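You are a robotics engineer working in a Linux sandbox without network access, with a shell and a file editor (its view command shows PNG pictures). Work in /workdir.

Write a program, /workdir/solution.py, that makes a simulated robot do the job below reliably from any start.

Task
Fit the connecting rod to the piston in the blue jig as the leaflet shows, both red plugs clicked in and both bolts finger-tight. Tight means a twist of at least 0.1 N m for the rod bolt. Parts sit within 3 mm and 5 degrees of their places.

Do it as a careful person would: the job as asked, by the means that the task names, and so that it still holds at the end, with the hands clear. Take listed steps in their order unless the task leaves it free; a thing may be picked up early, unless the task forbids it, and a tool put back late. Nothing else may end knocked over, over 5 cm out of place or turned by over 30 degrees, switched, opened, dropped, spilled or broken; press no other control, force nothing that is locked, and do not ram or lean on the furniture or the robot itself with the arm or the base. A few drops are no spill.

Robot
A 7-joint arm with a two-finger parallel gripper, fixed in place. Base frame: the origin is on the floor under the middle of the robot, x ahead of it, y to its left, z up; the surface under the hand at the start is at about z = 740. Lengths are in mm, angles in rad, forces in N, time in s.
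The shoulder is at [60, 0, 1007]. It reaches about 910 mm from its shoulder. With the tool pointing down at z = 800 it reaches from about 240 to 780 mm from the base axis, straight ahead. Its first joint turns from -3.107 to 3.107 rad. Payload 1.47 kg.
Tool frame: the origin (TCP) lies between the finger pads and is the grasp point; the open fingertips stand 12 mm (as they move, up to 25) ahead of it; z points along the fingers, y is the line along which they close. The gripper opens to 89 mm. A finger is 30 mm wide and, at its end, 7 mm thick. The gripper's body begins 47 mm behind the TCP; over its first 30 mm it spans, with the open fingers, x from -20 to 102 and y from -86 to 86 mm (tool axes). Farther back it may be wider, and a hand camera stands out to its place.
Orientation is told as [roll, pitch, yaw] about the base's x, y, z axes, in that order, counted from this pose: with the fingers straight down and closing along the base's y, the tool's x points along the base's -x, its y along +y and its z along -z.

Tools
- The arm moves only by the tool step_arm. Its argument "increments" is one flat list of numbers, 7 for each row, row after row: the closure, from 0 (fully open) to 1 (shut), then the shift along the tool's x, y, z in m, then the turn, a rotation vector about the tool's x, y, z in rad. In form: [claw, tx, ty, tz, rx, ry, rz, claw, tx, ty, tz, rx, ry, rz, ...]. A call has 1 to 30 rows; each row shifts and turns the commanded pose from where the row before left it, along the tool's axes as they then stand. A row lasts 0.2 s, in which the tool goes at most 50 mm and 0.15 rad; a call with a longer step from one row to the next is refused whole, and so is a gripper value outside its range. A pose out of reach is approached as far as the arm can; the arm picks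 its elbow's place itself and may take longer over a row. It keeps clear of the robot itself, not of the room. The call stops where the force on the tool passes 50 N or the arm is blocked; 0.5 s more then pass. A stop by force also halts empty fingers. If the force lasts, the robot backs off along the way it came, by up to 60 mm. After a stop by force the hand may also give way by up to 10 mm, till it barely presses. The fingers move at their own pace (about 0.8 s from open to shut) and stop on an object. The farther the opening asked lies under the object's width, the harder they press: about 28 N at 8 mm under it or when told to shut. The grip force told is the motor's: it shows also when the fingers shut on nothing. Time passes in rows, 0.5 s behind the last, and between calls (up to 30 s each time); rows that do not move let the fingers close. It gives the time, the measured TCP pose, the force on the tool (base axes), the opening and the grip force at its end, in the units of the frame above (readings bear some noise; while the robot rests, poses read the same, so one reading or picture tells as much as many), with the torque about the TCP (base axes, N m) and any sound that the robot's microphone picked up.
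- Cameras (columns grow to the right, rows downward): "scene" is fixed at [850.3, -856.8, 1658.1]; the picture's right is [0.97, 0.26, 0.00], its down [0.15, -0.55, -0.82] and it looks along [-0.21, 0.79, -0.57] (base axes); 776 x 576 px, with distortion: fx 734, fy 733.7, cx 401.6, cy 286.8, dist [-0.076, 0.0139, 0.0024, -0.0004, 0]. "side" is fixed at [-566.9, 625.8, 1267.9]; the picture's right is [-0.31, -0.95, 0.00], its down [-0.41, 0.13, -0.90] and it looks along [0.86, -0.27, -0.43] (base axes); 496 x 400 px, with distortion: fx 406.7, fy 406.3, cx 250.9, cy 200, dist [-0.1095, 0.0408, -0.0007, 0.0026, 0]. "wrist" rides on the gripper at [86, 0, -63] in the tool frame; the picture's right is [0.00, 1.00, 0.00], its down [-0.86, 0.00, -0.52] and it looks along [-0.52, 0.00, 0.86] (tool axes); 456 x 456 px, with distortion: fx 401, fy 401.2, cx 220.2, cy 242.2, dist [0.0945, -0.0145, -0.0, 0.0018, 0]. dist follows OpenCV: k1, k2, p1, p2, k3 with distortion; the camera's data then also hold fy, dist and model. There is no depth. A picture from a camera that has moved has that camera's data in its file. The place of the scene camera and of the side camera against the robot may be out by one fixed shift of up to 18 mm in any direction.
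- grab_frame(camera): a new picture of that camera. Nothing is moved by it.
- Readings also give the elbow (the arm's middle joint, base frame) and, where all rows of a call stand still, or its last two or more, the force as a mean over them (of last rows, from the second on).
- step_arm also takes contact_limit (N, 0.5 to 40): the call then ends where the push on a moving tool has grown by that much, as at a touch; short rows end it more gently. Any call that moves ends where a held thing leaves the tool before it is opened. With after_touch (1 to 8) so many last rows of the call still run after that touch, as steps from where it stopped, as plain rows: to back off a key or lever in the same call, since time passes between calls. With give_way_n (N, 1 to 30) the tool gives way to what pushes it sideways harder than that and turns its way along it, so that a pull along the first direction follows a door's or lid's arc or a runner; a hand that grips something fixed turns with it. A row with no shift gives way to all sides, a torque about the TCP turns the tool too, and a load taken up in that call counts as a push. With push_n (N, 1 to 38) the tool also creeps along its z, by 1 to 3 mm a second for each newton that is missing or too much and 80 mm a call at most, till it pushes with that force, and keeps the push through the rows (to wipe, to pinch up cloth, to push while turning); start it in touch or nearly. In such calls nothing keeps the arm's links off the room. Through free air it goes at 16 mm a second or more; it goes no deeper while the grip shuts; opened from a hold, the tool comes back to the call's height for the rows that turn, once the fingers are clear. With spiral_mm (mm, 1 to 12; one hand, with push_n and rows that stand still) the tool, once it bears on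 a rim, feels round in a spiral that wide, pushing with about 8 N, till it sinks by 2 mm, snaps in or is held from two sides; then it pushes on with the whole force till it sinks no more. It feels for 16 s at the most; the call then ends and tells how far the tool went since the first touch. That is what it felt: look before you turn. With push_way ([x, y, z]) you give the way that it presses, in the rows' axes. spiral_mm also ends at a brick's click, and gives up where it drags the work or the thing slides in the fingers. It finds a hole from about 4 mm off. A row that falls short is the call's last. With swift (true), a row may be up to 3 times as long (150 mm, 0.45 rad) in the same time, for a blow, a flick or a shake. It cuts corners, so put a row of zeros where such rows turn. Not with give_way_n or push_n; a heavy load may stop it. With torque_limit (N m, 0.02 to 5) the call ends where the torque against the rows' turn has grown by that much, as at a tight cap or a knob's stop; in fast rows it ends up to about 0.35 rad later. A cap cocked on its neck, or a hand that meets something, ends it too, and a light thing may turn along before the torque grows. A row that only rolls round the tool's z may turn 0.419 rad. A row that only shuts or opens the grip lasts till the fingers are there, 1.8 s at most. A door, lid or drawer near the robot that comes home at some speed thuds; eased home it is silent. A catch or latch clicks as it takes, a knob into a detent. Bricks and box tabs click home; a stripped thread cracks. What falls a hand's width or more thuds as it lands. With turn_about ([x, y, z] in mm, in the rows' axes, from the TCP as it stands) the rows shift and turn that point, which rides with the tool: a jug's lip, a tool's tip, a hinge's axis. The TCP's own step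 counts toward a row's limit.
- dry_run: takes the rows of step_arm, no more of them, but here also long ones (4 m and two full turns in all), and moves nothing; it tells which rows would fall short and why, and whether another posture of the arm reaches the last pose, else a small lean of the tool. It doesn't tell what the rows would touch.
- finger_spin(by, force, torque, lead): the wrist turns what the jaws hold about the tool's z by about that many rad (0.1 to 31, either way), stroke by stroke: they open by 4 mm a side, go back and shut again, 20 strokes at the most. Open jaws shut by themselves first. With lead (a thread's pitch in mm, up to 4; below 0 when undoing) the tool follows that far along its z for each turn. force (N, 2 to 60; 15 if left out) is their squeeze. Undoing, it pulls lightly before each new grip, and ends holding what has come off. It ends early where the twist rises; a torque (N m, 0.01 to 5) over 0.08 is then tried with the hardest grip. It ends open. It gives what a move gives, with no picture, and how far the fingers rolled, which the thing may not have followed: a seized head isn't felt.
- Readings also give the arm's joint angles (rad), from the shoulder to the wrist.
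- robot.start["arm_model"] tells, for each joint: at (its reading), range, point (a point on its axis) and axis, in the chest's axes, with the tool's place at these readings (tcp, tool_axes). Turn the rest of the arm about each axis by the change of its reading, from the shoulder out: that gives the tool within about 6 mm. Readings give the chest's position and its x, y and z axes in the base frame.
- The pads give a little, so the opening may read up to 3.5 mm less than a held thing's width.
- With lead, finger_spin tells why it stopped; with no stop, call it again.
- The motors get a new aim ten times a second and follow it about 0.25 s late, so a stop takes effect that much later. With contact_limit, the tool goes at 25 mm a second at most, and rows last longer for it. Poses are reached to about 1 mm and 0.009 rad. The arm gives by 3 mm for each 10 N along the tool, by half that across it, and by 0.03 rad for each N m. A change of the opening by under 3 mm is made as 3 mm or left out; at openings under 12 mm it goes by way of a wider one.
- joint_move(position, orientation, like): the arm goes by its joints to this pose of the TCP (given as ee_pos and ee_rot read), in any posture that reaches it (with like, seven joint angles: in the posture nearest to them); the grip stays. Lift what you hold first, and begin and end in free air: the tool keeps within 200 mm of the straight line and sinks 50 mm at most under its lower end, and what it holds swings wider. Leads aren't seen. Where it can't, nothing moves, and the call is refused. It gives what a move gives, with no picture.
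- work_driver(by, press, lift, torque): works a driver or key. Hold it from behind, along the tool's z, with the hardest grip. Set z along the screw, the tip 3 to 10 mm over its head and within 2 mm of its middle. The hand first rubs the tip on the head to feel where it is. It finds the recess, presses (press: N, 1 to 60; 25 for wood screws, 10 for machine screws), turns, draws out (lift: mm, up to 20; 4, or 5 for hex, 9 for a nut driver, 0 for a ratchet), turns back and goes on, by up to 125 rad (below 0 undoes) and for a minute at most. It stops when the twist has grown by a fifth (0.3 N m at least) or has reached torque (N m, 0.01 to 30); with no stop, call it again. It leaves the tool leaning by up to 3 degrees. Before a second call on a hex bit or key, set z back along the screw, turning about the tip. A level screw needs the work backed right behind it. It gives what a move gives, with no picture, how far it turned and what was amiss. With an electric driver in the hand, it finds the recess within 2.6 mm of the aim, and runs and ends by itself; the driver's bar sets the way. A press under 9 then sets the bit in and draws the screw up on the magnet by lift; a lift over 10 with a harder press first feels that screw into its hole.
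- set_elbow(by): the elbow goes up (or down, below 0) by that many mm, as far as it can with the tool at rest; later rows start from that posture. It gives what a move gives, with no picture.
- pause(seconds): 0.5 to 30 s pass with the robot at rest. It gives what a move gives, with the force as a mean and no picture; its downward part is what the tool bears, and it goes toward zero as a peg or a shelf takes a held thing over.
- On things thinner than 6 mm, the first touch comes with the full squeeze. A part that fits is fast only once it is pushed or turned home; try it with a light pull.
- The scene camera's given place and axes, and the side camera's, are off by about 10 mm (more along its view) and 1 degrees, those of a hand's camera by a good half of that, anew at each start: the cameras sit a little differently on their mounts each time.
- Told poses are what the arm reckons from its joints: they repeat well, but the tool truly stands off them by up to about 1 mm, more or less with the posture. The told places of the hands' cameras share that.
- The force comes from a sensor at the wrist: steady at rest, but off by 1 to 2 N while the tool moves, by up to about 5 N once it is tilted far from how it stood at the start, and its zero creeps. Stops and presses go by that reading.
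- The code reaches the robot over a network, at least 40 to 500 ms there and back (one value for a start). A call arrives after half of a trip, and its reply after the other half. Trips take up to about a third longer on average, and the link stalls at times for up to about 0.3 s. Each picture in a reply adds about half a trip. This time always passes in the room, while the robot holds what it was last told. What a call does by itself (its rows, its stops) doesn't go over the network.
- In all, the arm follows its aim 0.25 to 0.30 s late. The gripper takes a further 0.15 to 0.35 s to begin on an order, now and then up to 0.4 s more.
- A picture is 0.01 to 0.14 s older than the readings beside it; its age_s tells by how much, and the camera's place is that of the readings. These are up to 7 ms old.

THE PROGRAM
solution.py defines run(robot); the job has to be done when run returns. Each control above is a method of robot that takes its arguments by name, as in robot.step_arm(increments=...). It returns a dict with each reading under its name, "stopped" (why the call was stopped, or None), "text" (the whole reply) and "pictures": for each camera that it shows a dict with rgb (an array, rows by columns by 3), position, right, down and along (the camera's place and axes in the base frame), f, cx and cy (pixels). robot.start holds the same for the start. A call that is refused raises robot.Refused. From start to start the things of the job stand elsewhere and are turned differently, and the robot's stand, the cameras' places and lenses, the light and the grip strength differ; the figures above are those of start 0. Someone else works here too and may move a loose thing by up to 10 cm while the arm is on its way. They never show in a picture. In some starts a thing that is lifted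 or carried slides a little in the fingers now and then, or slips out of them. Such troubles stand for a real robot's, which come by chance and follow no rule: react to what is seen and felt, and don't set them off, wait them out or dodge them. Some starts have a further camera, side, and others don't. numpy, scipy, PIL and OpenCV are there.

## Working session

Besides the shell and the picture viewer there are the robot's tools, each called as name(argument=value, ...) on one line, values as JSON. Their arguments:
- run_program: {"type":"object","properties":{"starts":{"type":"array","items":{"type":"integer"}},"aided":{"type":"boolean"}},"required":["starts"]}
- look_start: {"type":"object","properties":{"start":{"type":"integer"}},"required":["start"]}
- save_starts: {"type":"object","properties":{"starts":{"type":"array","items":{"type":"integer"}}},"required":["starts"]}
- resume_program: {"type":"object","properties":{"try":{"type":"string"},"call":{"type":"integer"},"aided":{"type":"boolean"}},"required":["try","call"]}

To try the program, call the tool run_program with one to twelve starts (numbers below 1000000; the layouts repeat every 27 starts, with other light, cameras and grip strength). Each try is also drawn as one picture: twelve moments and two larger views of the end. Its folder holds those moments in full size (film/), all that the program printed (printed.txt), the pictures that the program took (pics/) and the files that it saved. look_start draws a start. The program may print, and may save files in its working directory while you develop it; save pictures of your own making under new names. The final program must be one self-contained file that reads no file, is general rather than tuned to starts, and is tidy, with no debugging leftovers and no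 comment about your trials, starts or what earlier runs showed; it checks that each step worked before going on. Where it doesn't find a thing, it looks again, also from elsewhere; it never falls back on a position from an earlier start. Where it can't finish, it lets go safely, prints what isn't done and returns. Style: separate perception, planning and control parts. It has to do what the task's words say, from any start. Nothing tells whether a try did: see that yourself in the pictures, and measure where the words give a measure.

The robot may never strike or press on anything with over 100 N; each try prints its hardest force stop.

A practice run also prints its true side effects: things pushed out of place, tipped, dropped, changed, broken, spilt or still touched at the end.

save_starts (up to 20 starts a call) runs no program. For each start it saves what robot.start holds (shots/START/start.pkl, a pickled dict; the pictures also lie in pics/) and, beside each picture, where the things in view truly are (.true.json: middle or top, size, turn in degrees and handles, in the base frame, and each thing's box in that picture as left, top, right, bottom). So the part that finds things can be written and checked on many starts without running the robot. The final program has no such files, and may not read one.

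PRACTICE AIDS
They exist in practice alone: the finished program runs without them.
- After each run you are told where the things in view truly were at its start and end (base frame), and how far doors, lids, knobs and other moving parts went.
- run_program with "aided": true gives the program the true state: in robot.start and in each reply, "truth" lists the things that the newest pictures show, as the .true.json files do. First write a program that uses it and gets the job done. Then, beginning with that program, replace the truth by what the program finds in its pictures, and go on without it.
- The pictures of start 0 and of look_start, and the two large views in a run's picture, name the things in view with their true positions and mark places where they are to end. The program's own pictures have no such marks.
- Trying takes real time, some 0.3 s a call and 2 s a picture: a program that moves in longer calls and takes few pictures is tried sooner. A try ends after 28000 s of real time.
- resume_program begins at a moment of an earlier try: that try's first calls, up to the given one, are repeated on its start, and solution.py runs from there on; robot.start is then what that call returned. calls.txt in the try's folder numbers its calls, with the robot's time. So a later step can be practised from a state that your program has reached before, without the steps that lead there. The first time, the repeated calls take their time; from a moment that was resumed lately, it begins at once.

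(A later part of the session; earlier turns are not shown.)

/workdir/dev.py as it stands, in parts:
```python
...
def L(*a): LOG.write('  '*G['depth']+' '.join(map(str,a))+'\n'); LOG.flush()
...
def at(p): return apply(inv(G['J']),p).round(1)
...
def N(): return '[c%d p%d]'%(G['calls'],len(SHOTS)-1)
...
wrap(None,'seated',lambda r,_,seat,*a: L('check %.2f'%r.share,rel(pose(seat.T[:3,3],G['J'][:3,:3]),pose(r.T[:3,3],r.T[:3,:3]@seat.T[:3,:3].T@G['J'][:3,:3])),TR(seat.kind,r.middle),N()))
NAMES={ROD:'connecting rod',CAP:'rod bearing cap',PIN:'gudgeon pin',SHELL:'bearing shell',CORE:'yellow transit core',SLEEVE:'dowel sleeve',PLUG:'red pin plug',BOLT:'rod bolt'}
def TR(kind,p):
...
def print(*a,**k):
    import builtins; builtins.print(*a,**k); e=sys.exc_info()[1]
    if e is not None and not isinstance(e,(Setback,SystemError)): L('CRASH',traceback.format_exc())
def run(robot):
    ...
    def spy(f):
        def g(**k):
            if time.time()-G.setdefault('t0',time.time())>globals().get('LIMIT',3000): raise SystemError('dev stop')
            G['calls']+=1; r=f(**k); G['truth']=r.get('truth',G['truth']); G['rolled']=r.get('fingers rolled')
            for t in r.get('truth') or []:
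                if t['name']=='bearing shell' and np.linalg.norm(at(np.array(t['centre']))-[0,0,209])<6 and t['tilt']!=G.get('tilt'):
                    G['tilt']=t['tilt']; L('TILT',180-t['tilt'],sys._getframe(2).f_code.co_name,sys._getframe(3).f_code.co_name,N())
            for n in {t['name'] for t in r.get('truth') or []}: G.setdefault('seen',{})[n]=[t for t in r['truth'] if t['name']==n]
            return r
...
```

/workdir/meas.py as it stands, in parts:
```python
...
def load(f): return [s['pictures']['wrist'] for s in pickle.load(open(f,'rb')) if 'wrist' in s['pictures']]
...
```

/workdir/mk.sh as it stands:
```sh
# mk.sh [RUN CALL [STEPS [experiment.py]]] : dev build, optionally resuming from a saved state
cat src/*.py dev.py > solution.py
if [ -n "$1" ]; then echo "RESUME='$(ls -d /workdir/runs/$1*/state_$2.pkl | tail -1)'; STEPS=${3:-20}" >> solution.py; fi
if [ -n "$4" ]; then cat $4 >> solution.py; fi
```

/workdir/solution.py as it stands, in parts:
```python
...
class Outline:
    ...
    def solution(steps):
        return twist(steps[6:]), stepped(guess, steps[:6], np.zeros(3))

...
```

```bash
cd /workdir && for r in $(ls -t runs | head -60); do f=runs/$r/log.txt; [ -f $f ] || continue; grep -q TILT $f || continue; echo "--- $r"; grep -E "TILT|^== (upper shell|cap|rear bolt|front bolt)|FINAL|spiral 5|PECK|screw|CLAMP" $f | awk '/== upper shell/{p=1} p' | cut -c1-130; done 2>/dev/null | head -170
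```

```text
--- 072_start150
== upper shell 0.0 [c592 p12] clock 1372 real 92 cpu 5
  TILT 0 rest set_jaws [c617 p17]
== cap 0.0 [c624 p19] clock 1434 real 136 cpu 9
== rear bolt 0.0 [c664 p28] clock 1508 real 200 cpu 12
  TILT 1 slide g [c693 p33]
  PECK False [0. 0. 0.] [ 23.4  39.5 281.3] F[ 0.5  0.5 -0.4] op 13.2 the force on the tool changed by as much as w [c714 p33]
  PECK True [ 2.1 -0.6 -0. ] [ 21.   30.9 273.7] F[ 0.5  0.3 -1.4] op 13.2  [c730 p35]
  TILT 2 stroke g [c753 p38]
  screw True None [  0.3  36.3 252.2] F[ 0.5  0.9 -0.3] op 22.0  [c768 p38]
== front bolt 0.0 [c776 p40] clock 1720 real 432 cpu 20
  TILT 3 stroke g [c831 p49]
  screw True None [  1.  -36.4 252.3] F[ 0.8  0.6 -0.4] op 22.0  [c848 p49]
FINAL pin [0 0 0]/161; lower shell [1 1 0]/3; core [ 1  0 -1]/39; upper shell [ 1 -1  0]/177;
--- 071_start150
== upper shell 0.0 [c582 p11] clock 1349 real 812 cpu 5
  TILT 1 rest set_jaws [c607 p16]
== cap 0.0 [c614 p18] clock 1414 real 857 cpu 9
== rear bolt 0.0 [c654 p27] clock 1488 real 920 cpu 12
  screw True None [  0.3  36.  251.6] F[ 0.6  1.1 -0.6] op 22.0  [c719 p36]
== front bolt 0.0 [c727 p38] clock 1653 real 1085 cpu 20
  screw True None [  0.7 -37.  252.6] F[ 0.6  0.5 -0.5] op 22.4  [c796 p46]
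FINAL pin [1 0 0]/160; lower shell [ 0 -1  0]/1; core [ 1  0 -1]/40; upper shell [1 0 0]/179;
--- 068_start112
--- 066_start112
== upper shell 0.0 [c438 p26] clock 881 real 648 cpu 65
  TILT 1 rest set_jaws [c462 p31]
== cap 0.0 [c469 p33] clock 930 real 691 cpu 68
  TILT 0 feel_in g [c520 p46]
  spiral 5 3 moved [-2.  -0.1 -8.4] [ -1.8  -2.  248.3] F[-0.   0.   3.3] op 24.0  [c520 p46]
FINAL pin [-1  0  0]/3; lower shell [-2  0  0]/0; core [-1  0 -1]/13; upper shell [-3  0  0]/180;
--- 065_start26
--- 060_start111
== upper shell 0.0 [c431 p86] clock 839 real 819 cpu 135
  TILT 1 rest set_jaws [c457 p91]
== cap 0.0 [c464 p93] clock 895 real 871 cpu 137
== rear bolt 0.0 [c503 p102] clock 967 real 954 cpu 140
  screw True None [ -0.1  36.9 252.3] F[ 0.1 -0.2 -0.7] op 22.0  [c563 p110]
== front bolt 0.0 [c571 p112] clock 1109 real 1124 cpu 147
  spiral 5 3 moved [  1.9  -0.3 -32.4] [ 22.6 -24.7 242.4] F[ 0.4 -0.1  1.1] op 12.7 it sank and bears again, or is held from two 
  TILT 2 stroke g [c630 p122]
  screw True None [  0.2 -36.5 252. ] F[ 0.6 -0.4 -1.4] op 22.0  [c641 p122]
FINAL pin [1 0 0]/4; lower shell [0 0 0]/2; core [ 0  0 -2]/8; upper shell [ 1 -1 -1]/178;
--- 060_start114
== upper shell 0.0 [c480 p99] clock 960 real 1010 cpu 184
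  TILT 1 rest set_jaws [c509 p104]
== cap 0.0 [c517 p106] clock 1036 real 1072 cpu 186
  TILT 0 rest set_jaws [c540 p111]
== rear bolt 0.0 [c556 p115] clock 1107 real 1147 cpu 188
  TILT 1 rest set_jaws [c605 p124]
  TILT 2 stroke g [c627 p127]
  screw True None [  0.4  36.  252. ] F[-0.   0.6  0.6] op 22.4  [c638 p127]
== front bolt 0.0 [c646 p129] clock 1330 real 1424 cpu 229
  TILT 3 stroke g [c725 p142]
  screw True None [ -0.8 -36.8 252.5] F[-0.3  0.6  0.8] op 22.1  [c738 p142]
FINAL pin [ 0 -1  0]/3; lower shell [-2  0  0]/3; core [-2  0 -2]/13; upper shell [-2 -1 -1]/177;
--- 060_start119
== upper shell 0.0 [c485 p101] clock 1023 real 1132 cpu 238
  TILT 1 rest set_jaws [c511 p106]
== cap 0.0 [c518 p108] clock 1081 real 1189 cpu 240
  spiral 5 3 moved [ 1.4 -0.7 -9.2] [  1.2  -9.3 247.9] F[-0.6  0.2  1.6] op 24.0 it sank and bears again, or is held from two  [c
== rear bolt 0.0 [c561 p118] clock 1148 real 1271 cpu 242
  TILT 0 slide g [c591 p123]
  screw True None [  0.5  36.3 251.5] F[ 0.1  0.6 -0.3] op 21.9  [c626 p126]
== front bolt 0.0 [c634 p128] clock 1298 real 1467 cpu 249
  screw True None [ -0.5 -36.1 252.6] F[ 0.1  0.6 -0.3] op 21.9  [c722 p140]
FINAL pin [ 2 -1  0]/64; lower shell [ 1 -1  0]/0; core [ 1  0 -1]/33; upper shell [-1  0  0]/180;
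--- 060_start112
== upper shell 0.0 [c379 p80] clock 735 real 830 cpu 167
  TILT 0 rest set_jaws [c406 p85]
== cap 0.0 [c413 p87] clock 788 real 885 cpu 169
== rear bolt 0.0 [c462 p97] clock 868 real 964 cpu 171
  TILT 1 feel_in g [c492 p103]
  spiral 5 3 moved [ -0.8  -0.6 -32.1] [ 23.2  36.5 241. ] F[ 0.2 -0.2  4.4] op 12.8  [c492 p103]
  screw True None [ -0.1  36.5 251.6] F[-0.1 -0.1  0.5] op 22.0  [c529 p107]
== front bolt 0.0 [c537 p109] clock 1033 real 1207 cpu 178
  TILT 0 stroke g [c613 p121]
  screw True None [ -0.9 -36.8 253.2] F[-0.5 -0.2  0.7] op 22.0  [c626 p121]
FINAL pin [-1  0  0]/4; lower shell [-1  0  0]/0; core [-1  0 -1]/12; upper shell [-3  0  0]/180;
--- 061_start115
== upper shell 0.0 [c402 p79] clock 833 real 748 cpu 140
  TILT 1 rest set_jaws [c425 p84]
== cap 0.0 [c432 p86] clock 884 real 790 cpu 143
  spiral 5 3 moved [-1.8 -1.7 -9. ] [ -1.7   9.5 248.5] F[0.6 0.3 1.7] op 24.1 it sank and bears again, or is held from two  [c458
== rear bolt 0.0 [c474 p96] clock 953 real 864 cpu 146
  screw True None [ -0.7  36.2 250.9] F[ 0.2 -0.1 -0.1] op 22.0  [c553 p108]
== front bolt 0.0 [c563 p110] clock 1136 real 1038 cpu 155
  TILT 2 rest set_jaws [c693 p137]
  TILT 1 stroke g [c714 p140]
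  TILT 2 stroke g [c722 p140]
  screw True None [  0.4 -36.3 250.4] F[-0.1 -0.1  0.1] op 22.0  [c727 p140]
FINAL pin [ 1 -1 -1]/43; lower shell [ 0  0 -1]/2; core [ 1 -1 -2]/55; upper shell [ 1 -1 -1]/178;
--- 061_start116
== upper shell 0.0 [c627 p124] clock 1539 real 2979 cpu 1713
  TILT 2 rest set_jaws [c652 p129]
== cap 0.0 [c662 p131] clock 1594 real 3017 cpu 1715
== cap 0.5 [c718 p143] clock 1688 real 3078 cpu 1723
  spiral 5 3 moved [ 0.9 -0.8 -8.1] [  1.8 -16.3 247.2] F[0.4 1.3 1.8] op 24.1 it sank and bears again, or is held from two  [c745
== rear bolt 0.0 [c766 p153] clock 1775 real 3170 cpu 1726
  screw True None [  0.6  36.5 252.8] F[ 1.3  1.3 -0.2] op 22.0  [c855 p165]
== front bolt 0.0 [c863 p167] clock 1984 real 3351 cpu 1737
  screw True None [ -0.9 -36.6 252.1] F[ 1.3  1.4 -0.3] op 22.0  [c923 p175]
FINAL pin [0 0 0]/41; lower shell [0 0 0]/2; core [ 1  0 -2]/5; upper shell [ 1 -1 -1]/178;
--- 061_start113
== upper shell 0.0 [c591 p129] clock 1130 real 1041 cpu 243
  TILT 0 rest set_jaws [c622 p134]
== cap 0.0 [c630 p136] clock 1212 real 1097 cpu 246
== rear bolt 0.0 [c670 p145] clock 1279 real 1156 cpu 248
  TILT 1 slide g [c800 p171]
  TILT 0 stroke g [c825 p174]
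  TILT 1 stroke g [c831 p174]
  screw True None [  0.5  37.  251.4] F[-0.6  0.7  0.1] op 22.1  [c836 p174]
== front bolt 0.0 [c846 p176] clock 1681 real 1572 cpu 347
  spiral 5 3 moved [ -0.4   0.3 -32.3] [ 16.2 -26.6 249.3] F[ 0.2 -0.2  1.1] op 13.3 it sank and bears again, or is held from two 
  screw True None [ -0.1 -36.4 251.3] F[-0.5  0.5  0.3] op 22.1  [c905 p185]
FINAL pin [2 1 0]/3; lower shell [1 0 0]/1; core [ 2  1 -2]/8; upper shell [ 1  1 -1]/179;
--- 059_start109
== upper shell 0.0 [c412 p83] clock 996 real 1030 cpu 252
  TILT 0 rest set_jaws [c440 p88]
== cap 0.0 [c448 p90] clock 1071 real 1079 cpu 254
  spiral 5 3 moved [ 0.3  0.1 -8.3] [  0.4   0.6 248.6] F[ 0.2 -0.5  2.2] op 24.0 it sank and bears again, or is held from two  [c
== rear bolt 0.0 [c495 p100] clock 1176 real 1178 cpu 256
  screw True None [  0.1  36.5 253.1] F[0.2 0.7 1.2] op 21.9  [c613 p116]
== front bolt 0.0 [c621 p118] clock 1520 real 1494 cpu 316
  TILT 1 stroke g [c695 p134]
  screw True None [ -0.9 -36.1 252.1] F[0.2 1.1 1.4] op 21.9  [c708 p134]
FINAL pin [2 0 0]/3; lower shell [2 0 0]/1; core [ 2  0 -2]/13; upper shell [ 1  0 -1]/179;
--- 059_start110
== upper shell 0.0 [c395 p83] clock 775 real 804 cpu 190
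  TILT 0 rest set_jaws [c424 p88]
== cap 0.0 [c432 p90] clock 838 real 852 cpu 194
  spiral 5 3 moved [-0.2  1.6 -8.4] [  0.7 -19.3 245.7] F[-0.2 -0.9  2.1] op 23.9 it sank and bears again, or is held from two  [c
== rear bolt 0.0 [c482 p100] clock 919 real 938 cpu 196
  TILT 1 stroke g [c531 p109]
  screw True None [  0.5  36.5 252.2] F[-0.1 -0.3  0. ] op 22.0  [c542 p109]
== front bolt 0.0 [c550 p111] clock 1053 real 1092 cpu 199
  screw True None [ -0.4 -36.5 252.4] F[-0.1  0.2 -0.4] op 22.0  [c612 p120]
FINAL pin [ 3 -1  0]/11; lower shell [1 1 0]/1; core [ 1  0 -2]/0; upper shell [ 1  0 -1]/179;
--- 059_start107
== upper shell 0.0 [c896 p180] clock 2112 real 2392 cpu 1042
  TILT 1 rest set_jaws [c920 p185]
== cap 0.0 [c928 p187] clock 2165 real 2433 cpu 1045
  spiral 5 3 moved [-0.7 -1.4 -9. ] [ -0.7   0.2 250. ] F[1.3 0.2 0.9] op 24.0 it sank and bears again, or is held from two  [c958
== rear bolt 0.0 [c976 p198] clock 2240 real 2507 cpu 1047
  screw True None [ -0.8  36.1 252. ] F[ 1.6  0.1 -0.9] op 21.2  [c1034 p206]
== front bolt 0.0 [c1043 p208] clock 2374 real 2655 cpu 1051
  screw True None [ -1.2 -36.6 253.2] F[ 1.6 -0.3 -1.3] op 21.2  [c1156 p228]
FINAL pin [3 1 0]/155; lower shell [1 1 0]/1; core [ 0  0 -1]/21; upper shell [ 1  0 -1]/179;
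--- 058_start79
== upper shell 0.0 [c396 p82] clock 855 real 916 cpu 147
  TILT 0 rest set_jaws [c424 p87]
== cap 0.0 [c432 p89] clock 933 real 977 cpu 151
== rear bolt 0.0 [c489 p99] clock 1050 real 1087 cpu 154
== rear bolt 0.5 [c537 p109] clock 1158 real 1200 cpu 198
  TILT 1 stroke g [c590 p118]
  screw True None [ -0.5  36.3 252.6] F[ 0.4 -1.  -0.3] op 21.2  [c605 p118]
== front bolt 0.0 [c613 p120] clock 1350 real 1380 cpu 207
== front bolt 0.5 [c676 p134] clock 1470 real 1484 cpu 229
  screw True None [ -0.2 -36.8 252.3] F[-0.6 -0.6 -0.3] op 22.5  [c772 p151]
FINAL pin [ 1 -1  0]/3; lower shell [ 0 -1  0]/1; core [ 0  0 -2]/8; upper shell [ 0 -1 -1]/179;
--- 058_start64
== upper shell 0.0 [c483 p90] clock 990 real 1067 cpu 174
  TILT 2 rest set_jaws [c540 p103]
== cap 0.0 [c547 p105] clock 1099 real 1161 cpu 190
== rear bolt 0.0 [c592 p114] clock 1176 real 1222 cpu 194
  TILT 1 rest set_jaws [c627 p119]
  screw True None [  0.7  36.3 251.6] F[ 0.8 -0.6 -0. ] op 21.8  [c659 p122]
== front bolt 0.0 [c667 p124] clock 1329 real 1375 cpu 204
  screw True None [ -0.1 -36.2 252.9] F[ 1.  -0.4 -0. ] op 22.1  [c785 p144]
FINAL pin [0 1 0]/4; lower shell [-1  0  0]/1; core [-1  0 -2]/32; upper shell [-1  2 -1]/179;
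```

```bash
cd /workdir && awk '/^== upper shell/{p=1} p' runs/074_start158/log.txt | cut -c1-170 | head -130; cat runs/076_start166/printed.txt runs/076_start163/printed.txt | cut -c1-200
```

```text
== upper shell 0.0 [c407 p86] clock 800 real 888 cpu 154
  confirm True shell [370.7  49.3   0. ] lying 0.62 by 0.5 mm 0.3 deg [c415 p88]
  plan ('[370.7  37.3  41.4] tilt 0 lean 0 cam 90', 'w 23.7 op 37', '') 0s
  picked op 23.5 refit 0.2 mm 0.2 deg [c424 p90]
  carried [ -0.  -11.8 250.2] tilt 0 lean -0 cam 90 gap 12.5 op 31.7 [c427 p90]
  pads 0.75 [-0.  -0.2] -0.1 deg  p91
  jig seen [0.2 0.1 0.6]
  advanced short -0.7 [ -0.  -11.2 249.9] F[-0.2 -0.5  0. ] op 23.5  [c431 p91]
  left [  0.2 -11.9 295.7] F[-0.2 -0.5  0.5] op 32.1  [c433 p91]
  check 0.59 [ 0.6 -0.3 -0.5] r[-0.1 -0.2 -0.2]  [c439 p93]
== cap 0.0 [c439 p93] clock 862 real 942 cpu 156
  confirm True cap [421.7  35.6   0.3] lying 0.63 by 0.5 mm 0.1 deg [c448 p95]
  plan ('[420.3  25.8  52.3] tilt 10 lean 0 cam 82', 'w 24.0 op 37', '') 0s
  picked op 24.0 refit 0.7 mm 0.1 deg [c458 p97]
  carried [ -0.   -9.6 250.2] tilt 10 lean -0 cam 90 gap 1.5 op 32.0 [c461 p97]
  pads 0.62 [-0.5 -0.6] -0.6 deg  p98
  jig seen [0.2 0.2 0.5]
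  true_up 0.9 0.003 -> 0.5 0.003
  advanced short -2.5 [  0.2 -10.2 247.7] F[-0.8 -0.3  0.3] op 24.0  [c466 p98]
  left [  0.2 -17.8 291.9] F[-0.6 -0.6  0.4] op 31.6  [c468 p98]
  check 0.68 [ 0.3 -0.3 -0.1] r[-0.1 -0.2  0.1]  [c475 p100]
  check 0.64 [ 0.5 -0.5 -0.1] r[ 0.  -1.3 -1.1]  [c483 p102]
== rear bolt 0.0 [c483 p102] clock 944 real 1027 cpu 158
  confirm True bolt [-132.2   50.7   16. ] lying 0.67 by 0.4 mm 0.3 deg [c491 p104]
  plan ('[-121.9   34.    35.4] tilt 7 lean -0 cam 122', 'w 7.3 op 20', 'STAGE [468.8 -75.8   8.3]') 2s
  picked op 7.3 refit 0.9 mm 0.1 deg [c501 p106]
  carried [454.6 -61.6  28.4] tilt 8 lean 0 cam -45 gap 0 op 20.3 [c507 p106]
  touch 4 [454.7 -60.9  28.5] F[ 0.1 -0.1  0.9] op 7.3 the force on the tool changed by as much as w to go 5.1 [c509 p106]
  advanced short 0.1 [454.7 -60.9  28.5] F[ 0.1 -0.1  0.9] op 7.3 the force on the tool changed by as much as w [c509 p106]
  left [450.3 -56.5  73.4] F[-0.1 -0.3  0.5] op 20.5  [c511 p106]
  confirm True bolt [469.5 -75.4   8.6] lying 0.64 by 0.8 mm 0.3 deg [c517 p108]
  plan ('[485.3 -90.9  29.3] tilt 7 lean -0 cam 135', 'w 13.6 op 27', '') 0s
  picked op 14.9 refit 0.8 mm 0.1 deg [c527 p110]
  carried [-18.4  36.5 252.6] tilt 75 lean -0 cam 180 gap 8 op 21.6 [c531 p110]
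  pads 0.68 [-0.6  1.6] -0.0 deg  p111
  carried [-20.1  37.2 252.5] tilt 75 lean -1 cam -176 gap 8 op 21.6 [c534 p111]
  jig seen [ 1.3 -0.2  0.1]
  advanced short 0.0 [-19.2  36.6 252.6] F[-3.9  0.3 -2.3] op 13.2  [c538 p112]
  left [-62.1  36.4 264.7] F[-4.2  0.3 -2.3] op 21.9  [c540 p112]
  check 0.52 [0.  0.  5.3] r[-0.2 -0.4 -0. ]  [c548 p114]
  jig seen [ 0.2 -0.3  0.2]
  true_up 1.1 0.002 -> 0.6 0.002
  advanced short -0.1 [ -0.6  36.6 252.9] F[-0.4 -0.4  0.4] op 21.9  [c554 p115]
  stroke False q7 2.02 [ -0.5  36.1 253.3] F[-0.3 -0.4  0.4] op 21.9  4.7 s real 12
  stroke False q7 2.08 [ -0.7  36.3 253.1] F[-0.3 -0.4  0.5] op 21.3  4.9 s real 12
  stroke False q7 2.08 [ -0.5  36.1 252.8] F[-0.4 -0.4  0.5] op 22.4  4.5 s real 11
  stroke False q7 2.08 [ -0.6  36.4 253.2] F[-0.4 -0.4  0.5] op 22.4  4.5 s real 13
  stroke False q7 2.08 [ -0.8  36.6 253.4] F[-0.4 -0.3  0.7] op 22.4  4.9 s real 14
  stroke False q7 2.08 [ -0.4  36.1 253.4] F[-0.4 -0.6  0.7] op 22.4  4.9 s real 13
  stroke True q7 -1.51 [ -0.   36.1 252.5] F[-0.5 -0.4  0.4] op 22.4  3.3 s real 7
  stroke True q7 -1.45 [ -0.   36.1 252.4] F[-0.4 -0.5  0.6] op 21.9  3.2 s real 6
  screw True None [ -0.3  35.6 252.7] F[-0.6 -0.6  0.7] op 21.9  [c573 p115]
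  check 0.59 [ 0.4 -0.3 -0.3] r[ 0.3  0.2 -0. ]  [c581 p117]
== front bolt 0.0 [c581 p117] clock 1141 real 1238 cpu 167
  confirm True bolt [-86.6  77.7   8.1] lying 0.67 by 0.4 mm 0.0 deg [c589 p119]
  plan ('[-87.3  94.5  29.9] tilt 7 lean -0 cam -87', 'w 13.6 op 18', '') 1s
  picked op 14.3 refit 0.4 mm 0.0 deg [c599 p121]
  carried [-18.6 -31.5 247.1] tilt 90 lean -0 cam 165 gap 8 op 21.6 [c605 p121]
  pads 0.60 [-0.4 -0.3] 0.2 deg  p122
  jig seen [ 1.1 -0.2  0.5]
  advanced short -0.2 [-17.9 -32.3 247. ] F[-3.9  0.9 -2.6] op 14.3  [c609 p122]
  left [-17.  -32.5 291.2] F[-4.   0.7 -2.6] op 21.9  [c611 p122]
  check 0.60 [-0.  -0.6  5.2] r[-0.4 -0.8 -0. ]  [c619 p124]
  jig seen [ 0.3 -0.4  0.3]
  advanced short -0.5 [  0.3 -35.8 252.6] F[-0.2 -0.6  1. ] op 21.9  [c624 p125]
  stroke False q7 2.07 [  0.  -35.9 252.2] F[-0.4 -0.6  0.9] op 22.4  4.5 s real 10
  stroke False q7 2.09 [  0.3 -35.9 252.3] F[-0.5 -0.6  1. ] op 21.9  4.3 s real 9
  stroke False q7 2.07 [  0.3 -36.3 252.5] F[-0.5 -0.8  1.1] op 22.4  4.9 s real 11
  stroke False q7 2.08 [  0.5 -36.5 252.6] F[-0.3 -0.6  0.9] op 22.4  4.5 s real 11
  stroke False q7 2.08 [  0.5 -36.3 252.4] F[-0.5 -0.6  0.8] op 22.4  4.5 s real 11
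  stroke False q7 2.07 [  0.1 -36.1 252.5] F[-0.4 -0.6  0.8] op 22.4  3.9 s real 10
  stroke True q7 -1.84 [  0.4 -36.3 252.1] F[-0.4 -0.6  0.7] op 21.3  3.4 s real 7
  stroke True q7 -1.79 [  0.4 -36.3 252.1] F[-0.2 -0.6  0.7] op 21.9  3.0 s real 6
  screw True None [  0.2 -36.3 252. ] F[-0.3 -0.6  0.8] op 21.9  [c643 p125]
  check 0.63 [-0.2 -0.1  0.3] r[-0.2  0.   0. ]  [c651 p127]
end [c652 p127] clock 1303 real 1407 cpu 173
rear bolt: it sits 5.1 mm and 8 degrees off
All parts are fitted.
rod: the rod did not come up
All parts are fitted.
```

```bash
cd /workdir && cat t86.py; head -5 runs/076_start163/calls.txt; sed -n 520,600p runs/076_start163/calls.txt | cut -c1-200
```

```text
import sys
for r in sys.argv[1:]:
    L=[l.split() for l in open(f'runs/{r}/calls.txt')]; t=[float(l[1]) for l in L]; n=[l[3] for l in L]
    out=[]
    for i in range(len(L)-300,len(L)):
        d=t[i]-t[i-1]; out.append({'joint_move':'J','grab_frame':'P','step_arm':'%.0f'%d,'finger_spin':'SPIN'}.get(n[i],n[i])+(f'<{i+1}>' if (i+1)%50==0 else ''))
    print(r,' '.join(out),'\n')
1 3.6 s joint_move
2 6.9 s step_arm
3 8.2 s step_arm
4 8.6 s grab_frame
5 10.7 s joint_move
520 1091.2 s grab_frame
521 1093.6 s step_arm
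522 1095.5 s joint_move
523 1097.2 s joint_move
524 1098.5 s step_arm
525 1098.9 s grab_frame
526 1103.3 s step_arm
527 1104.5 s step_arm
528 1104.9 s grab_frame
529 1106.8 s step_arm
530 1110.2 s step_arm
531 1113.4 s joint_move
532 1116.6 s step_arm
533 1118.0 s step_arm
534 1118.3 s grab_frame
535 1120.4 s step_arm
536 1123.7 s step_arm
537 1125.2 s step_arm
538 1128.6 s step_arm
539 1131.5 s joint_move
540 1132.8 s step_arm
541 1133.1 s grab_frame
542 1135.6 s joint_move
543 1138.1 s joint_move
544 1139.3 s step_arm
545 1139.7 s grab_frame
546 1142.5 s joint_move
547 1149.5 s step_arm
548 1151.6 s step_arm
549 1152.9 s step_arm
550 1153.3 s grab_frame
551 1156.0 s joint_move
552 1157.3 s step_arm
553 1157.7 s grab_frame
554 1160.0 s step_arm
555 1161.7 s joint_move
556 1162.9 s step_arm
557 1163.3 s grab_frame
558 1167.5 s step_arm
559 1168.8 s step_arm
560 1169.2 s grab_frame
561 1171.1 s step_arm
562 1174.6 s step_arm
563 1181.9 s step_arm
564 1184.8 s step_arm
565 1187.4 s joint_move
566 1188.7 s step_arm
567 1189.0 s grab_frame
568 1190.7 s step_arm
569 1194.0 s step_arm
570 1196.7 s step_arm
571 1202.7 s step_arm
572 1204.8 s step_arm
573 1205.1 s grab_frame
574 1206.8 s step_arm
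575 1210.0 s step_arm
576 1212.9 s joint_move
577 1214.2 s step_arm
578 1214.5 s grab_frame
579 1217.4 s joint_move
580 1220.2 s joint_move
581 1221.5 s step_arm
582 1221.8 s grab_frame
583 1224.1 s joint_move
584 1225.4 s step_arm
585 1225.7 s grab_frame
586 1231.0 s step_arm
587 1233.8 s joint_move
588 1236.7 s joint_move
589 1238.0 s step_arm
590 1238.4 s grab_frame
591 1241.1 s joint_move
592 1243.2 s step_arm
593 1243.6 s grab_frame
594 1246.4 s joint_move
595 1247.7 s step_arm
596 1248.1 s grab_frame
597 1265.5 s step_arm
598 1267.8 s joint_move
599 1270.2 s joint_move
600 1271.5 s step_arm
```

View /workdir/runs/076_start166/film.png

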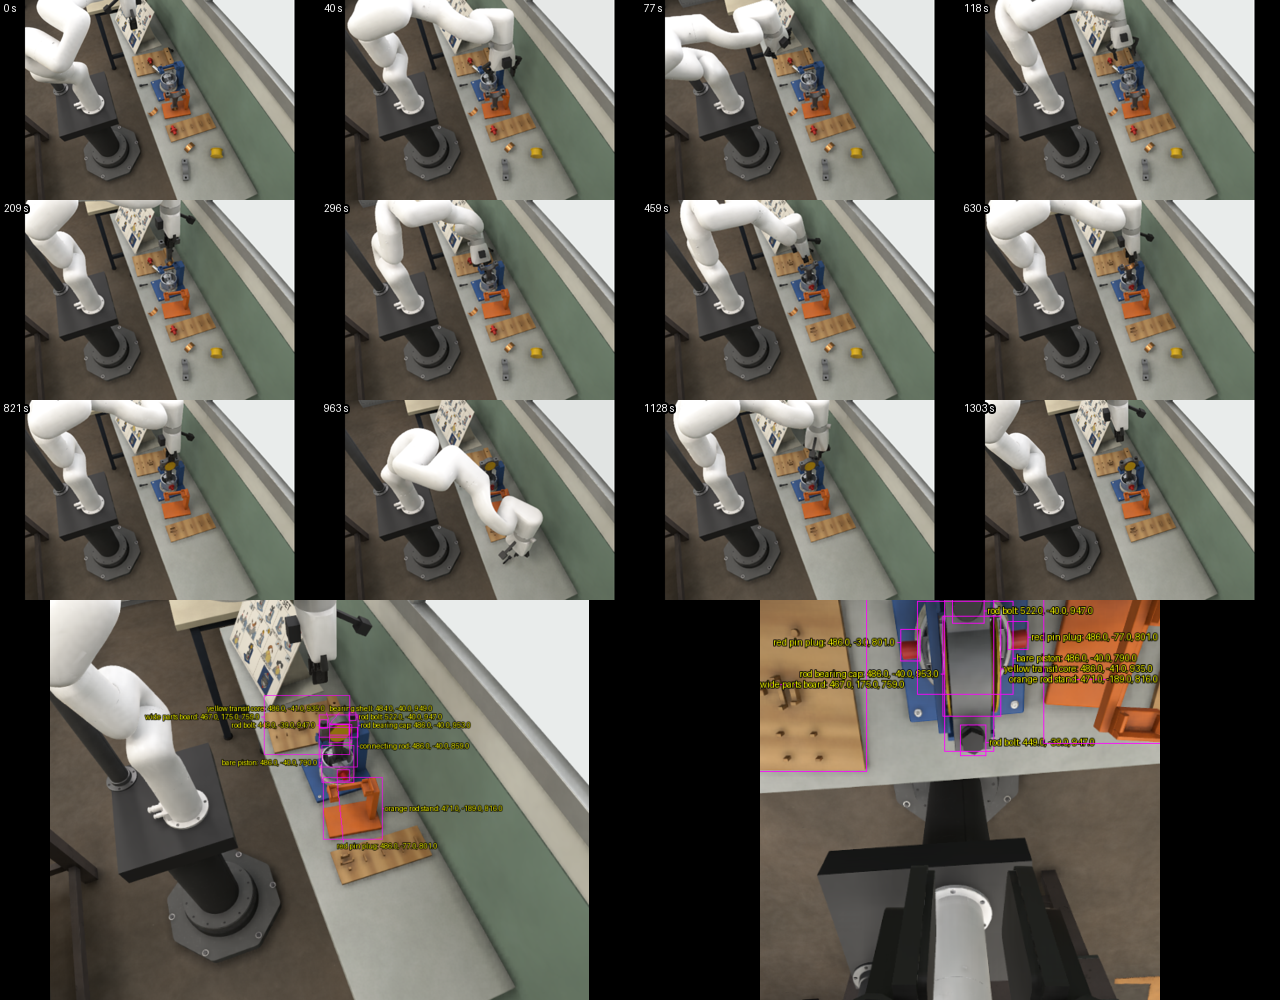

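```bash
cd /workdir && ls -la runs/07[0-5]*/shots.pkl runs/06*/shots.pkl 2>/dev/null | awk '{print $5,$9}'; cat pics.py; cat lib.py; grep -n "def make_shell" -A34 src/c_models.py; grep -n "def close_look" -A30 src/q2_lookout.py
```

```text
39876461 runs/060_start111/shots.pkl
33603286 runs/060_start112/shots.pkl
38219947 runs/060_start114/shots.pkl
35170403 runs/060_start119/shots.pkl
30221667 runs/061_start117/shots.pkl
7332393 runs/062_start108/shots.pkl
2911734 runs/063_start117/shots.pkl
14976219 runs/064_start80/shots.pkl
15421904 runs/065_start26/shots.pkl
13334714 runs/066_start112/shots.pkl
5603572 runs/068_start112/shots.pkl
35011682 runs/069_start145/shots.pkl
36439633 runs/069_start146/shots.pkl
32590069 runs/070_start149/shots.pkl
14811227 runs/071_start150/shots.pkl
15590124 runs/072_start150/shots.pkl
36068097 runs/073_start152/shots.pkl
28060328 runs/073_start153/shots.pkl
35051731 runs/074_start157/shots.pkl
39953684 runs/074_start158/shots.pkl
33380439 runs/074_start159/shots.pkl
# pics.py RUN n n n ... [-o] : montage of program pictures (with -o: model overlay; -z: zoom on load/last body)
exec(open('/workdir/lib.py').read())
a=[x for x in sys.argv[2:] if x[0]!='-']; fl=[x for x in sys.argv[2:] if x[0]=='-']
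f=sorted(glob.glob(f'/workdir/runs/{sys.argv[1]}*/shots.pkl'))[-1]; d=pickle.load(open(f,'rb')); ims=[]
M={'jig':JIG,'piston':PISTON,'stand':STAND,'wide':WIDE_BOARD,'narrow':NARROW_BOARD,'leaflet':LEAFLET,**{k.name:k.mesh for k in STOCK}}
for n in a:
    s=d['shots'][int(n)]; v=View({**s['lens'],'rgb':cv2.imdecode(s['jpg'],1)},s['tool'],s['opening']); v.T=v.told@s['mount']
    B=[Body(M[k],T) for k,T in s['bodies']]+([Body(M[s['load'][0]],v.tool@inv(s['load'][1]))] if s['load'] else [])
    z=[x[2:] for x in fl if x.startswith('-z')]
    if z:
        c=[b for b in B if b.mesh is M[z[0]]]; b=min(c,key=lambda b:np.linalg.norm(v.project(b.middle)-v.centre))
        im=overlay(v,[b],[x for x in B if x is not b]+v.fingers,size=400,pad=30,draw='-o' in fl)
    else: im=overlay(v,B,v.fingers,size=456,crop=False,draw='-o' in fl)
    cv2.putText(im,s['tag'],(4,14),0,.45,(0,255,255),1); ims.append(im)
w=min(len(ims),3 if len(ims) in(5,6,9) else 4)
while len(ims)%w: ims.append(ims[0]*0)
if os.path.exists('v/a.png'): os.remove('v/a.png')
cv2.imwrite('v/a.png',np.vstack([np.hstack(ims[i:i+w]) for i in range(0,len(ims),w)]))
# offline development helpers
import time,json,pickle,sys,glob,os
ORDER=sorted(glob.glob('/workdir/src/*.py'))
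exec(compile(''.join(open(n).read() for n in ORDER),'ALL','exec'))
exec(open('/workdir/truthlib.py').read())
from mont import mont
np.set_printoptions(precision=2,suppress=True,linewidth=170)
def views_of(f,D=np.eye(4)):
    V=[]
    for s in pickle.load(open(f,'rb')):
        if 'wrist' in s['pictures']:
            d=s['pose']; v=View(s['pictures']['wrist'],pose(d['ee_pos'],Rotation.from_euler('xyz',d['ee_rot']).as_matrix()@TOOL_DOWN),d['opening']); v.T=v.told@D; v.tag=s.get('tag'); V.append(v)
    return V
def bgr(v,g=.75): return np.clip(255*(v.rgb[...,::-1]/255.)**g,0,255).astype(np.uint8)
def overlay(v,bodies,others=(),size=640,crop=True,pad=12,draw=True):
    os_=[Outline(v,b,[*others,*[x for x in bodies if x is not b]]) for b in bodies]
    uv=np.concatenate([o.uv for o in os_]) if crop else np.array([[pad,pad],v.size-pad])
    if not len(uv): uv=np.array([[pad,pad],v.size-pad])
    c=(uv.min(0)+uv.max(0))/2; r=(uv.max(0)-uv.min(0)).max()/2+pad; s=size/(2*r)
    g=-1 if v.T[2,1]>0 else 1
    M=np.array([[g*s,0,size/2-g*s*c[0]],[0,g*s,size/2-g*s*c[1]]])
    im=cv2.warpAffine(bgr(v),M,(size,size),flags=cv2.INTER_CUBIC)
    if draw:
      for o in os_:
        for p in o.uv@M[:,:2].T+M[:,2]: cv2.circle(im,(int(p[0]*8),int(p[1]*8)),7,(0,255,0),-1,cv2.LINE_AA,3)
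    return im
def load(run):
    f=sorted(glob.glob(f'/workdir/runs/{run}*/shots.pkl'))[-1]; d=pickle.load(open(f,'rb')); V=[]
    for s in d['shots']:
        v=View({**s['lens'],'rgb':cv2.imdecode(s['jpg'],1)},s['tool'],s['opening']); v.T=v.told@d.get('mount',s['mount']); v.tag=s['tag']; v.truth=s.get('truth'); V.append(v)
    return d,V
KINDS={k.name:k for k in STOCK}
def scene_of(st):
    J,F,P=pickle.load(open(f'/workdir/v/scene_{st}.pkl','rb')); M={'stand':STAND,'wide board':WIDE_BOARD,'narrow board':NARROW_BOARD,'leaflet':LEAFLET}
    fixed={n:Body(M[n],T) for n,T in F.items()}; fixed.update(jig=Body(JIG,J),piston=Body(PISTON,J),room=Body(ROOM,J))
    parts=[Part(KINDS[n],T) for n,T in P if apply(inv(J),T[:3,3])[0]>-400 and apply(inv(J),T[:3,3])[0]<610][:11]+[Part(ROD,F['stand']@pose([0,0,STAND_HEIGHT]))]
    for p in parts:
        T=laid_down(p,J[2,3],rad(25),3.5)
        if T is not None: p.T,p.lying=T,True
    return Kinematics(pickle.load(open(f'/workdir/shots/{st}/start.pkl','rb'))),J,fixed,parts
def desc(T,jig):
    L=inv(jig)@T; return 'tilt %2.0f lean %3.0f cam %4.0f'%(np.degrees(np.arccos(np.clip(-L[2,2],-1,1))),np.degrees(np.arcsin(L[2,1])),np.degrees(heading(L[:3,0])))
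def state_at(st,name):
    K,jig,fixed,parts=scene_of(st); done=[]
    for n,seat in assembly(jig).items():
        c=[p for p in parts if p.kind is seat.kind]
        if seat.kind is SHELL: c.sort(key=lambda p:-p.T[2,2]*seat.T[2,2])
        if seat.kind is PLUG: c.sort(key=lambda p:-p.T[:3,2]@seat.T[:3,2])
        parts.remove(c[0])
        if n==name: return jig,Space(K,[*fixed.values(),*parts,*done]),c[0],seat
        done.append(Part(seat.kind,seat.T))
def plan_transfer(space,jig,part,seat,b):
    t=Transfer(space,jig,part,seat,b); return t.has_way_in and (t.by_grips() or t.anyhow())
MESHES={'jig':JIG,'piston':PISTON,'stand':STAND,'wide':WIDE_BOARD,'narrow':NARROW_BOARD,'leaflet':LEAFLET}
def restore(run,call):
    S=pickle.load(open(sorted(glob.glob(f'/workdir/runs/{run}*/state_{call}.pkl'))[-1],'rb'))['state']; s=Scene(S['jig']); s.white=S['white']
    s.fixtures={k:Body(MESHES[k.split()[0]],T) for k,T in S['fixtures'].items()}; s.loose=[Part(KINDS[p[0]],*p[1:]) for p in S['loose']]; s.fitted={k:Part(KINDS[p[0]],*p[1:]) for k,p in S['fitted'].items()}
    return Kinematics(S['start']),s
def nearest_piece(bodies,T,op,J):
    o=[]
    for nm,b in zip(('blades','links','body','camera','wrist'),[blades(op),*bulk(op)]):
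        P=apply(T,b.centres); D=np.array([x.mesh.distance(apply(inv(x.T),P),80)-b.radii for x in bodies]); i,j=np.unravel_index(D.argmin(),D.shape)
        o.append('%s %.1f ball %s r%d at %s'%(nm,D.min(),b.centres[j].round(),b.radii[j],apply(inv(J),P[j]).round()))
    return '\n'.join(o)
186:def make_shell():
187-    mesh = Mesh([prism(arc(26.4, 0, np.pi, 16) + arc(24.4, np.pi, 0, 16), -11.85, 11.85)])
188-    bow = np.array([(0, *p) for p in arc(25.4, 0, np.pi, 80)])
189-    grips = [Grip(23.7, X, -Z, (0, 0, 25.4), bow, 14, span(-45, 45, 15), span(-12, 12, 6), span(3, 13, 2), reserve=8),
190-             Grip(23.7, X, -Z, (0, 0, 25.4), bow, 14, span(135, 225, 15), span(-24, 24, 6), span(-5, 5, 1), reserve=8),
191-             Grip(52.8, Y, -Z, (0, 0, 1), grid(span(-11, 11, 2), [0], (1, 4)), 10, span(-180, 165, 15),
192-                  span(-15, 15, 5), (-0.5, 2, 6, 10), 1.0, reserve=10)]
193-    return Kind("shell", mesh, "copper", [UPSIDE_DOWN, np.eye(4), Z_TO_X], grips, drops=(0, 14, 19),
194-                tipped=pose((0, 41, 0)) @ spin(X, np.pi / 2))
195-
196-
197-def make_core():
198-    profile = [(0, -16), (28, -16), (28, -13.7), (24.15, -13.7), (24.15, 13.7), (28, 13.7), (28, 16), (0, 16)]
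199-    disc = np.array([(*p, 0) for p in grid(span(-27, 27, 3), span(-27, 27, 3)) if np.hypot(*p) < 27])
200-    grips = [Grip(32, Z, -X, (0, 0, 0), disc, 70, [0], [0], span(-12, 8, 4)),
201-             Grip(56, Y, -Z, (0, 0, 0), grid([0], [0], (-14.7, 14.7)), 2, span(0, 60, 15), span(-12, 12, 4),
202-                  span(0, 16, 4), 1.0)]
203-    return Kind("core", Mesh([lathe(profile, 32)]), "yellow", [Z_TO_X, np.eye(4)], grips, True, True)
204-
205-
206-def make_cap():
207-    mesh = Mesh([half_bearing(CAP_BOSS)], [hole_mark((0, y, CAP_BOSS), 4.4) for y in (-BOLT_SPAN, BOLT_SPAN)])
208-    grips = [Grip(24, X, -Z, (0, 0, 30), on_face(mesh, 11, 30), 70, span(-50, 50, 10), span(-12, 12, 3),
209-                  span(0, 9, 1.5)),
210-             Grip(12.2, Z, -X, (0, 0, 27.8), grid(span(-11, 11, 2), (-12, 0, 12), [27.8]), 22, [0], [0],
211-                  (4, 7, 10), 1.0)]
212-    return Kind("cap", mesh, "grey", [np.eye(4), Z_TO_X], grips,
213-                tipped=pose(12 * X) @ spin(Y, rad(28)) @ pose(-12 * X))
214-
215-
216-def make_bolt():
217-    shank = [(0, -37), (2.8, -37), (3.6, -36.2), (3.6, 0), (8.3, 0), (8.3, 1.5), (0, 1.5)]
218-    mesh = Mesh([lathe(shank, 20), lathe([(0, 1.5), (7.5, 1.5), (7.5, 12), (0, 12)], 6)], spacing=1.5)
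219-    grips = [Grip(13.6, Y, -Z, (0, 0, 7.5), on_axis(3, 11), 6, span(0, 90, 15), span(-18, 18, 1.5), span(1.5, 7.5, 2),
220-                  margin=1.3),
23:    def close_look(self, body, count=2, slants=(20, 40)):
24-        scene = self.scene
25-        points = apply(body.T, thinned(body.mesh.points, body.mesh.radius))
26-        distances = np.array([170, 230, 310]) + max(body.mesh.radius - 35, 0)
27-        return self.tour(scene.obstacles(), points, scene.bodies(body), [body.middle], distances, count, count, slants)
28-
29-    def _look_round_for_jig(self):
30-        kinematics = self.arm.kinematics
31-        for face in sorted(span(-1.5, 1.5, 0.5), key=lambda face: abs(face - self.arm.q[0])):
32-            q = np.array([face, -0.3, 0, 1.7, 0, np.pi - 1.4, 0])
33-            self.arm.travel([], kinematics.forward(q)[0][0], q)
34-            jig = rough_jig([self.picture()])
35-            if jig is not None:
36-                return jig
37-        raise Setback("the blue jig is nowhere to be seen")
38-
39-    def _look_over_bench(self, jig, obstacles, screens):
40-        return self.tour(obstacles, apply(jig, grid(span(-460, 600, 40), span(-160, 140, 50), [10])), screens,
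41-                         apply(jig, grid(span(-400, 500, 100), (0, 70), [0])), (330, 400), 3.5, 16)
42-
43-    def survey(self, use_fixed_cameras):
44-        """Finds the jig, the true place of the wrist camera, and all that stands on the bench."""
45-        pictures, self.mount = self.arm.robot.start["pictures"], np.eye(4)
46-        jig = rough_jig([View(picture) for picture in pictures.values()]) if use_fixed_cameras else None
47-        jig = self._look_round_for_jig() if jig is None else jig
48-        corners, middle = thinned(JIG.points, 50), np.array([0, 0, 70])
49-        views = self.tour([Body(UNSEEN, jig)], apply(jig, corners), [], [apply(jig, middle)], (300, 380), 4, 4)
50-        jig = rough_jig(views)
51-        if jig is None:
52-            raise Setback("the blue jig is not where it seemed to be")
53-        self.mount, jig = first_calibration(jig, views)
```

```bash
cd /workdir && export OMP_NUM_THREADS=1 OPENBLAS_NUM_THREADS=1 && python pics.py 074_start158 92 93 99 100 101 102 116 127 -zcore
```

```text
(no output)
```

View /workdir/v/a.png

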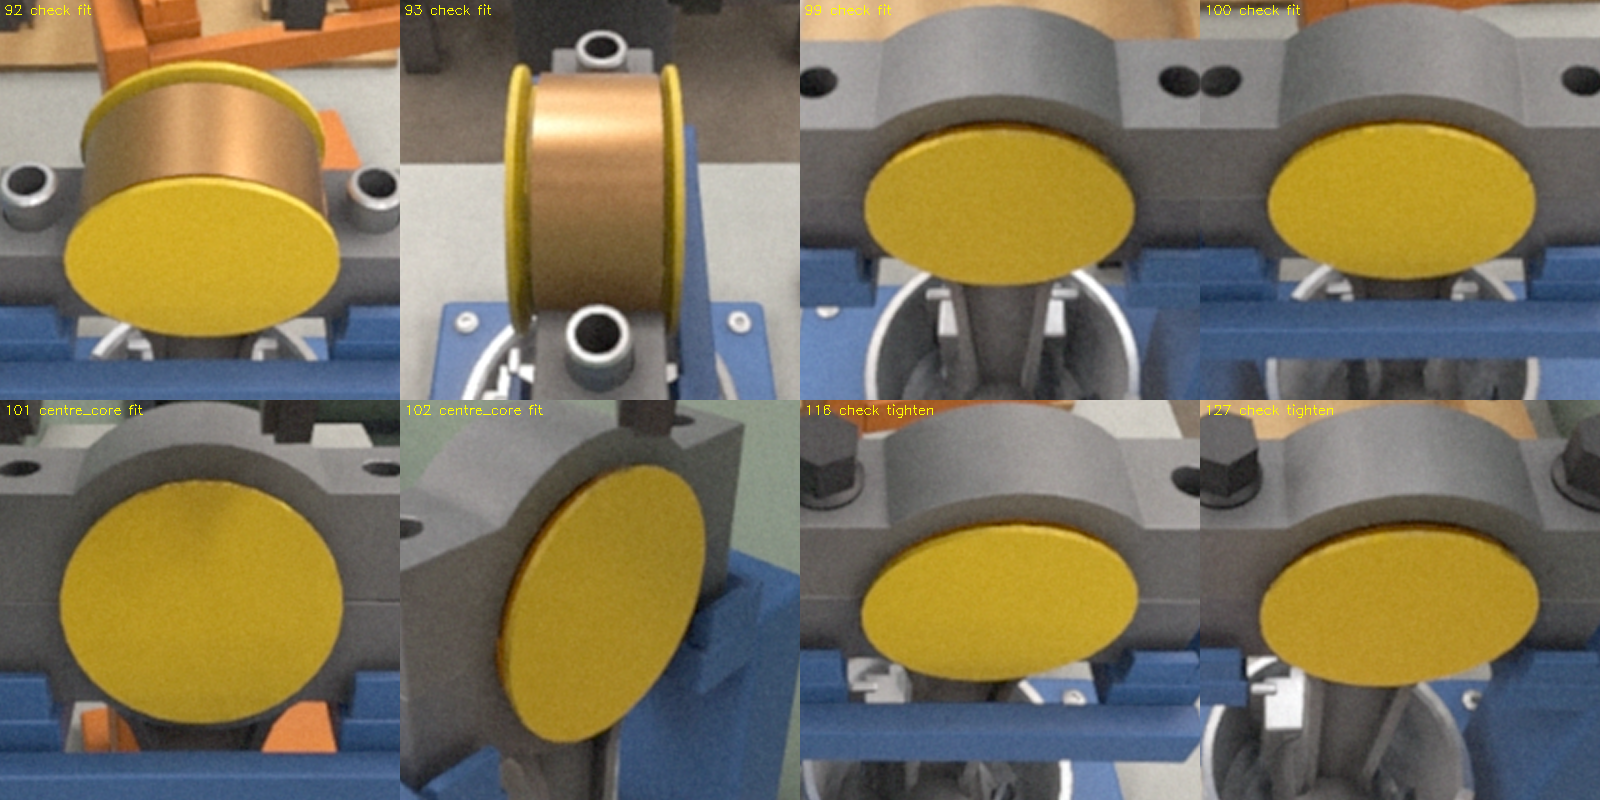

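```bash
cd /workdir && python - <<'E'
s=open('dev.py').read()
old=s[s.index("                if t['name']=='bearing shell' and np.linalg.norm"):s.index("            for n in {t['name'] for t in r.get('truth')")]
new='''                for nm,key,z in (('bearing shell','upper',209),('bearing shell','lower',183),('yellow transit core','core',196),('connecting rod','rod',120)):
                    if t['name']==nm and np.linalg.norm(at(np.array(t['centre']))-[0,0,z])<6 and t.get('tilt')!=G.get('tilt'+key):
                        G['tilt'+key]=t.get('tilt'); L('TILT',key,t.get('tilt'),at(np.array(t['centre'])),{k:v for k,v in t.items() if k in('turn','yaw','up','axis')},sys._getframe(2).f_code.co_name,sys._getframe(3).f_code.co_name,N())
'''
s=s.replace(old,new)
s=s.replace("globals().get('LIMIT',3000)","globals().get('LIMIT',1800)")
open('dev.py','w').write(s)
import pickle
d=pickle.load(open('runs/072_start150/shots.pkl','rb'))
print([t for t in d['shots'][-1]['truth'] if t['name'] in('bearing shell','connecting rod','yellow transit core')])
E
sh mk.sh; python -c "import ast;ast.parse(open('/workdir/solution.py').read())"
```

```text
[{'name': 'connecting rod', 'centre': [486.0, -90.0, 859.0], 'size': [24.0, 91.0, 154.0], 'yaw': -90.0, 'tilt': 0, 'foot_top_z': [782.0, 936.0]}, {'name': 'bearing shell', 'centre': [487.0, -90.0, 923.0], 'size': [24.0, 53.0, 26.0], 'yaw': -91.0, 'tilt': 3, 'foot_top_z': [908.0, 937.0]}, {'name': 'bearing shell', 'centre': [485.0, -90.0, 949.0], 'size': [24.0, 53.0, 26.0], 'yaw': -90.0, 'tilt': 177, 'foot_top_z': [934.0, 963.0]}, {'name': 'yellow transit core', 'centre': [486.0, -90.0, 935.0], 'size': [32.0, 56.0, 56.0], 'yaw': -91.0, 'tilt': 39, 'foot_top_z': [896.0, 975.0]}]
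```

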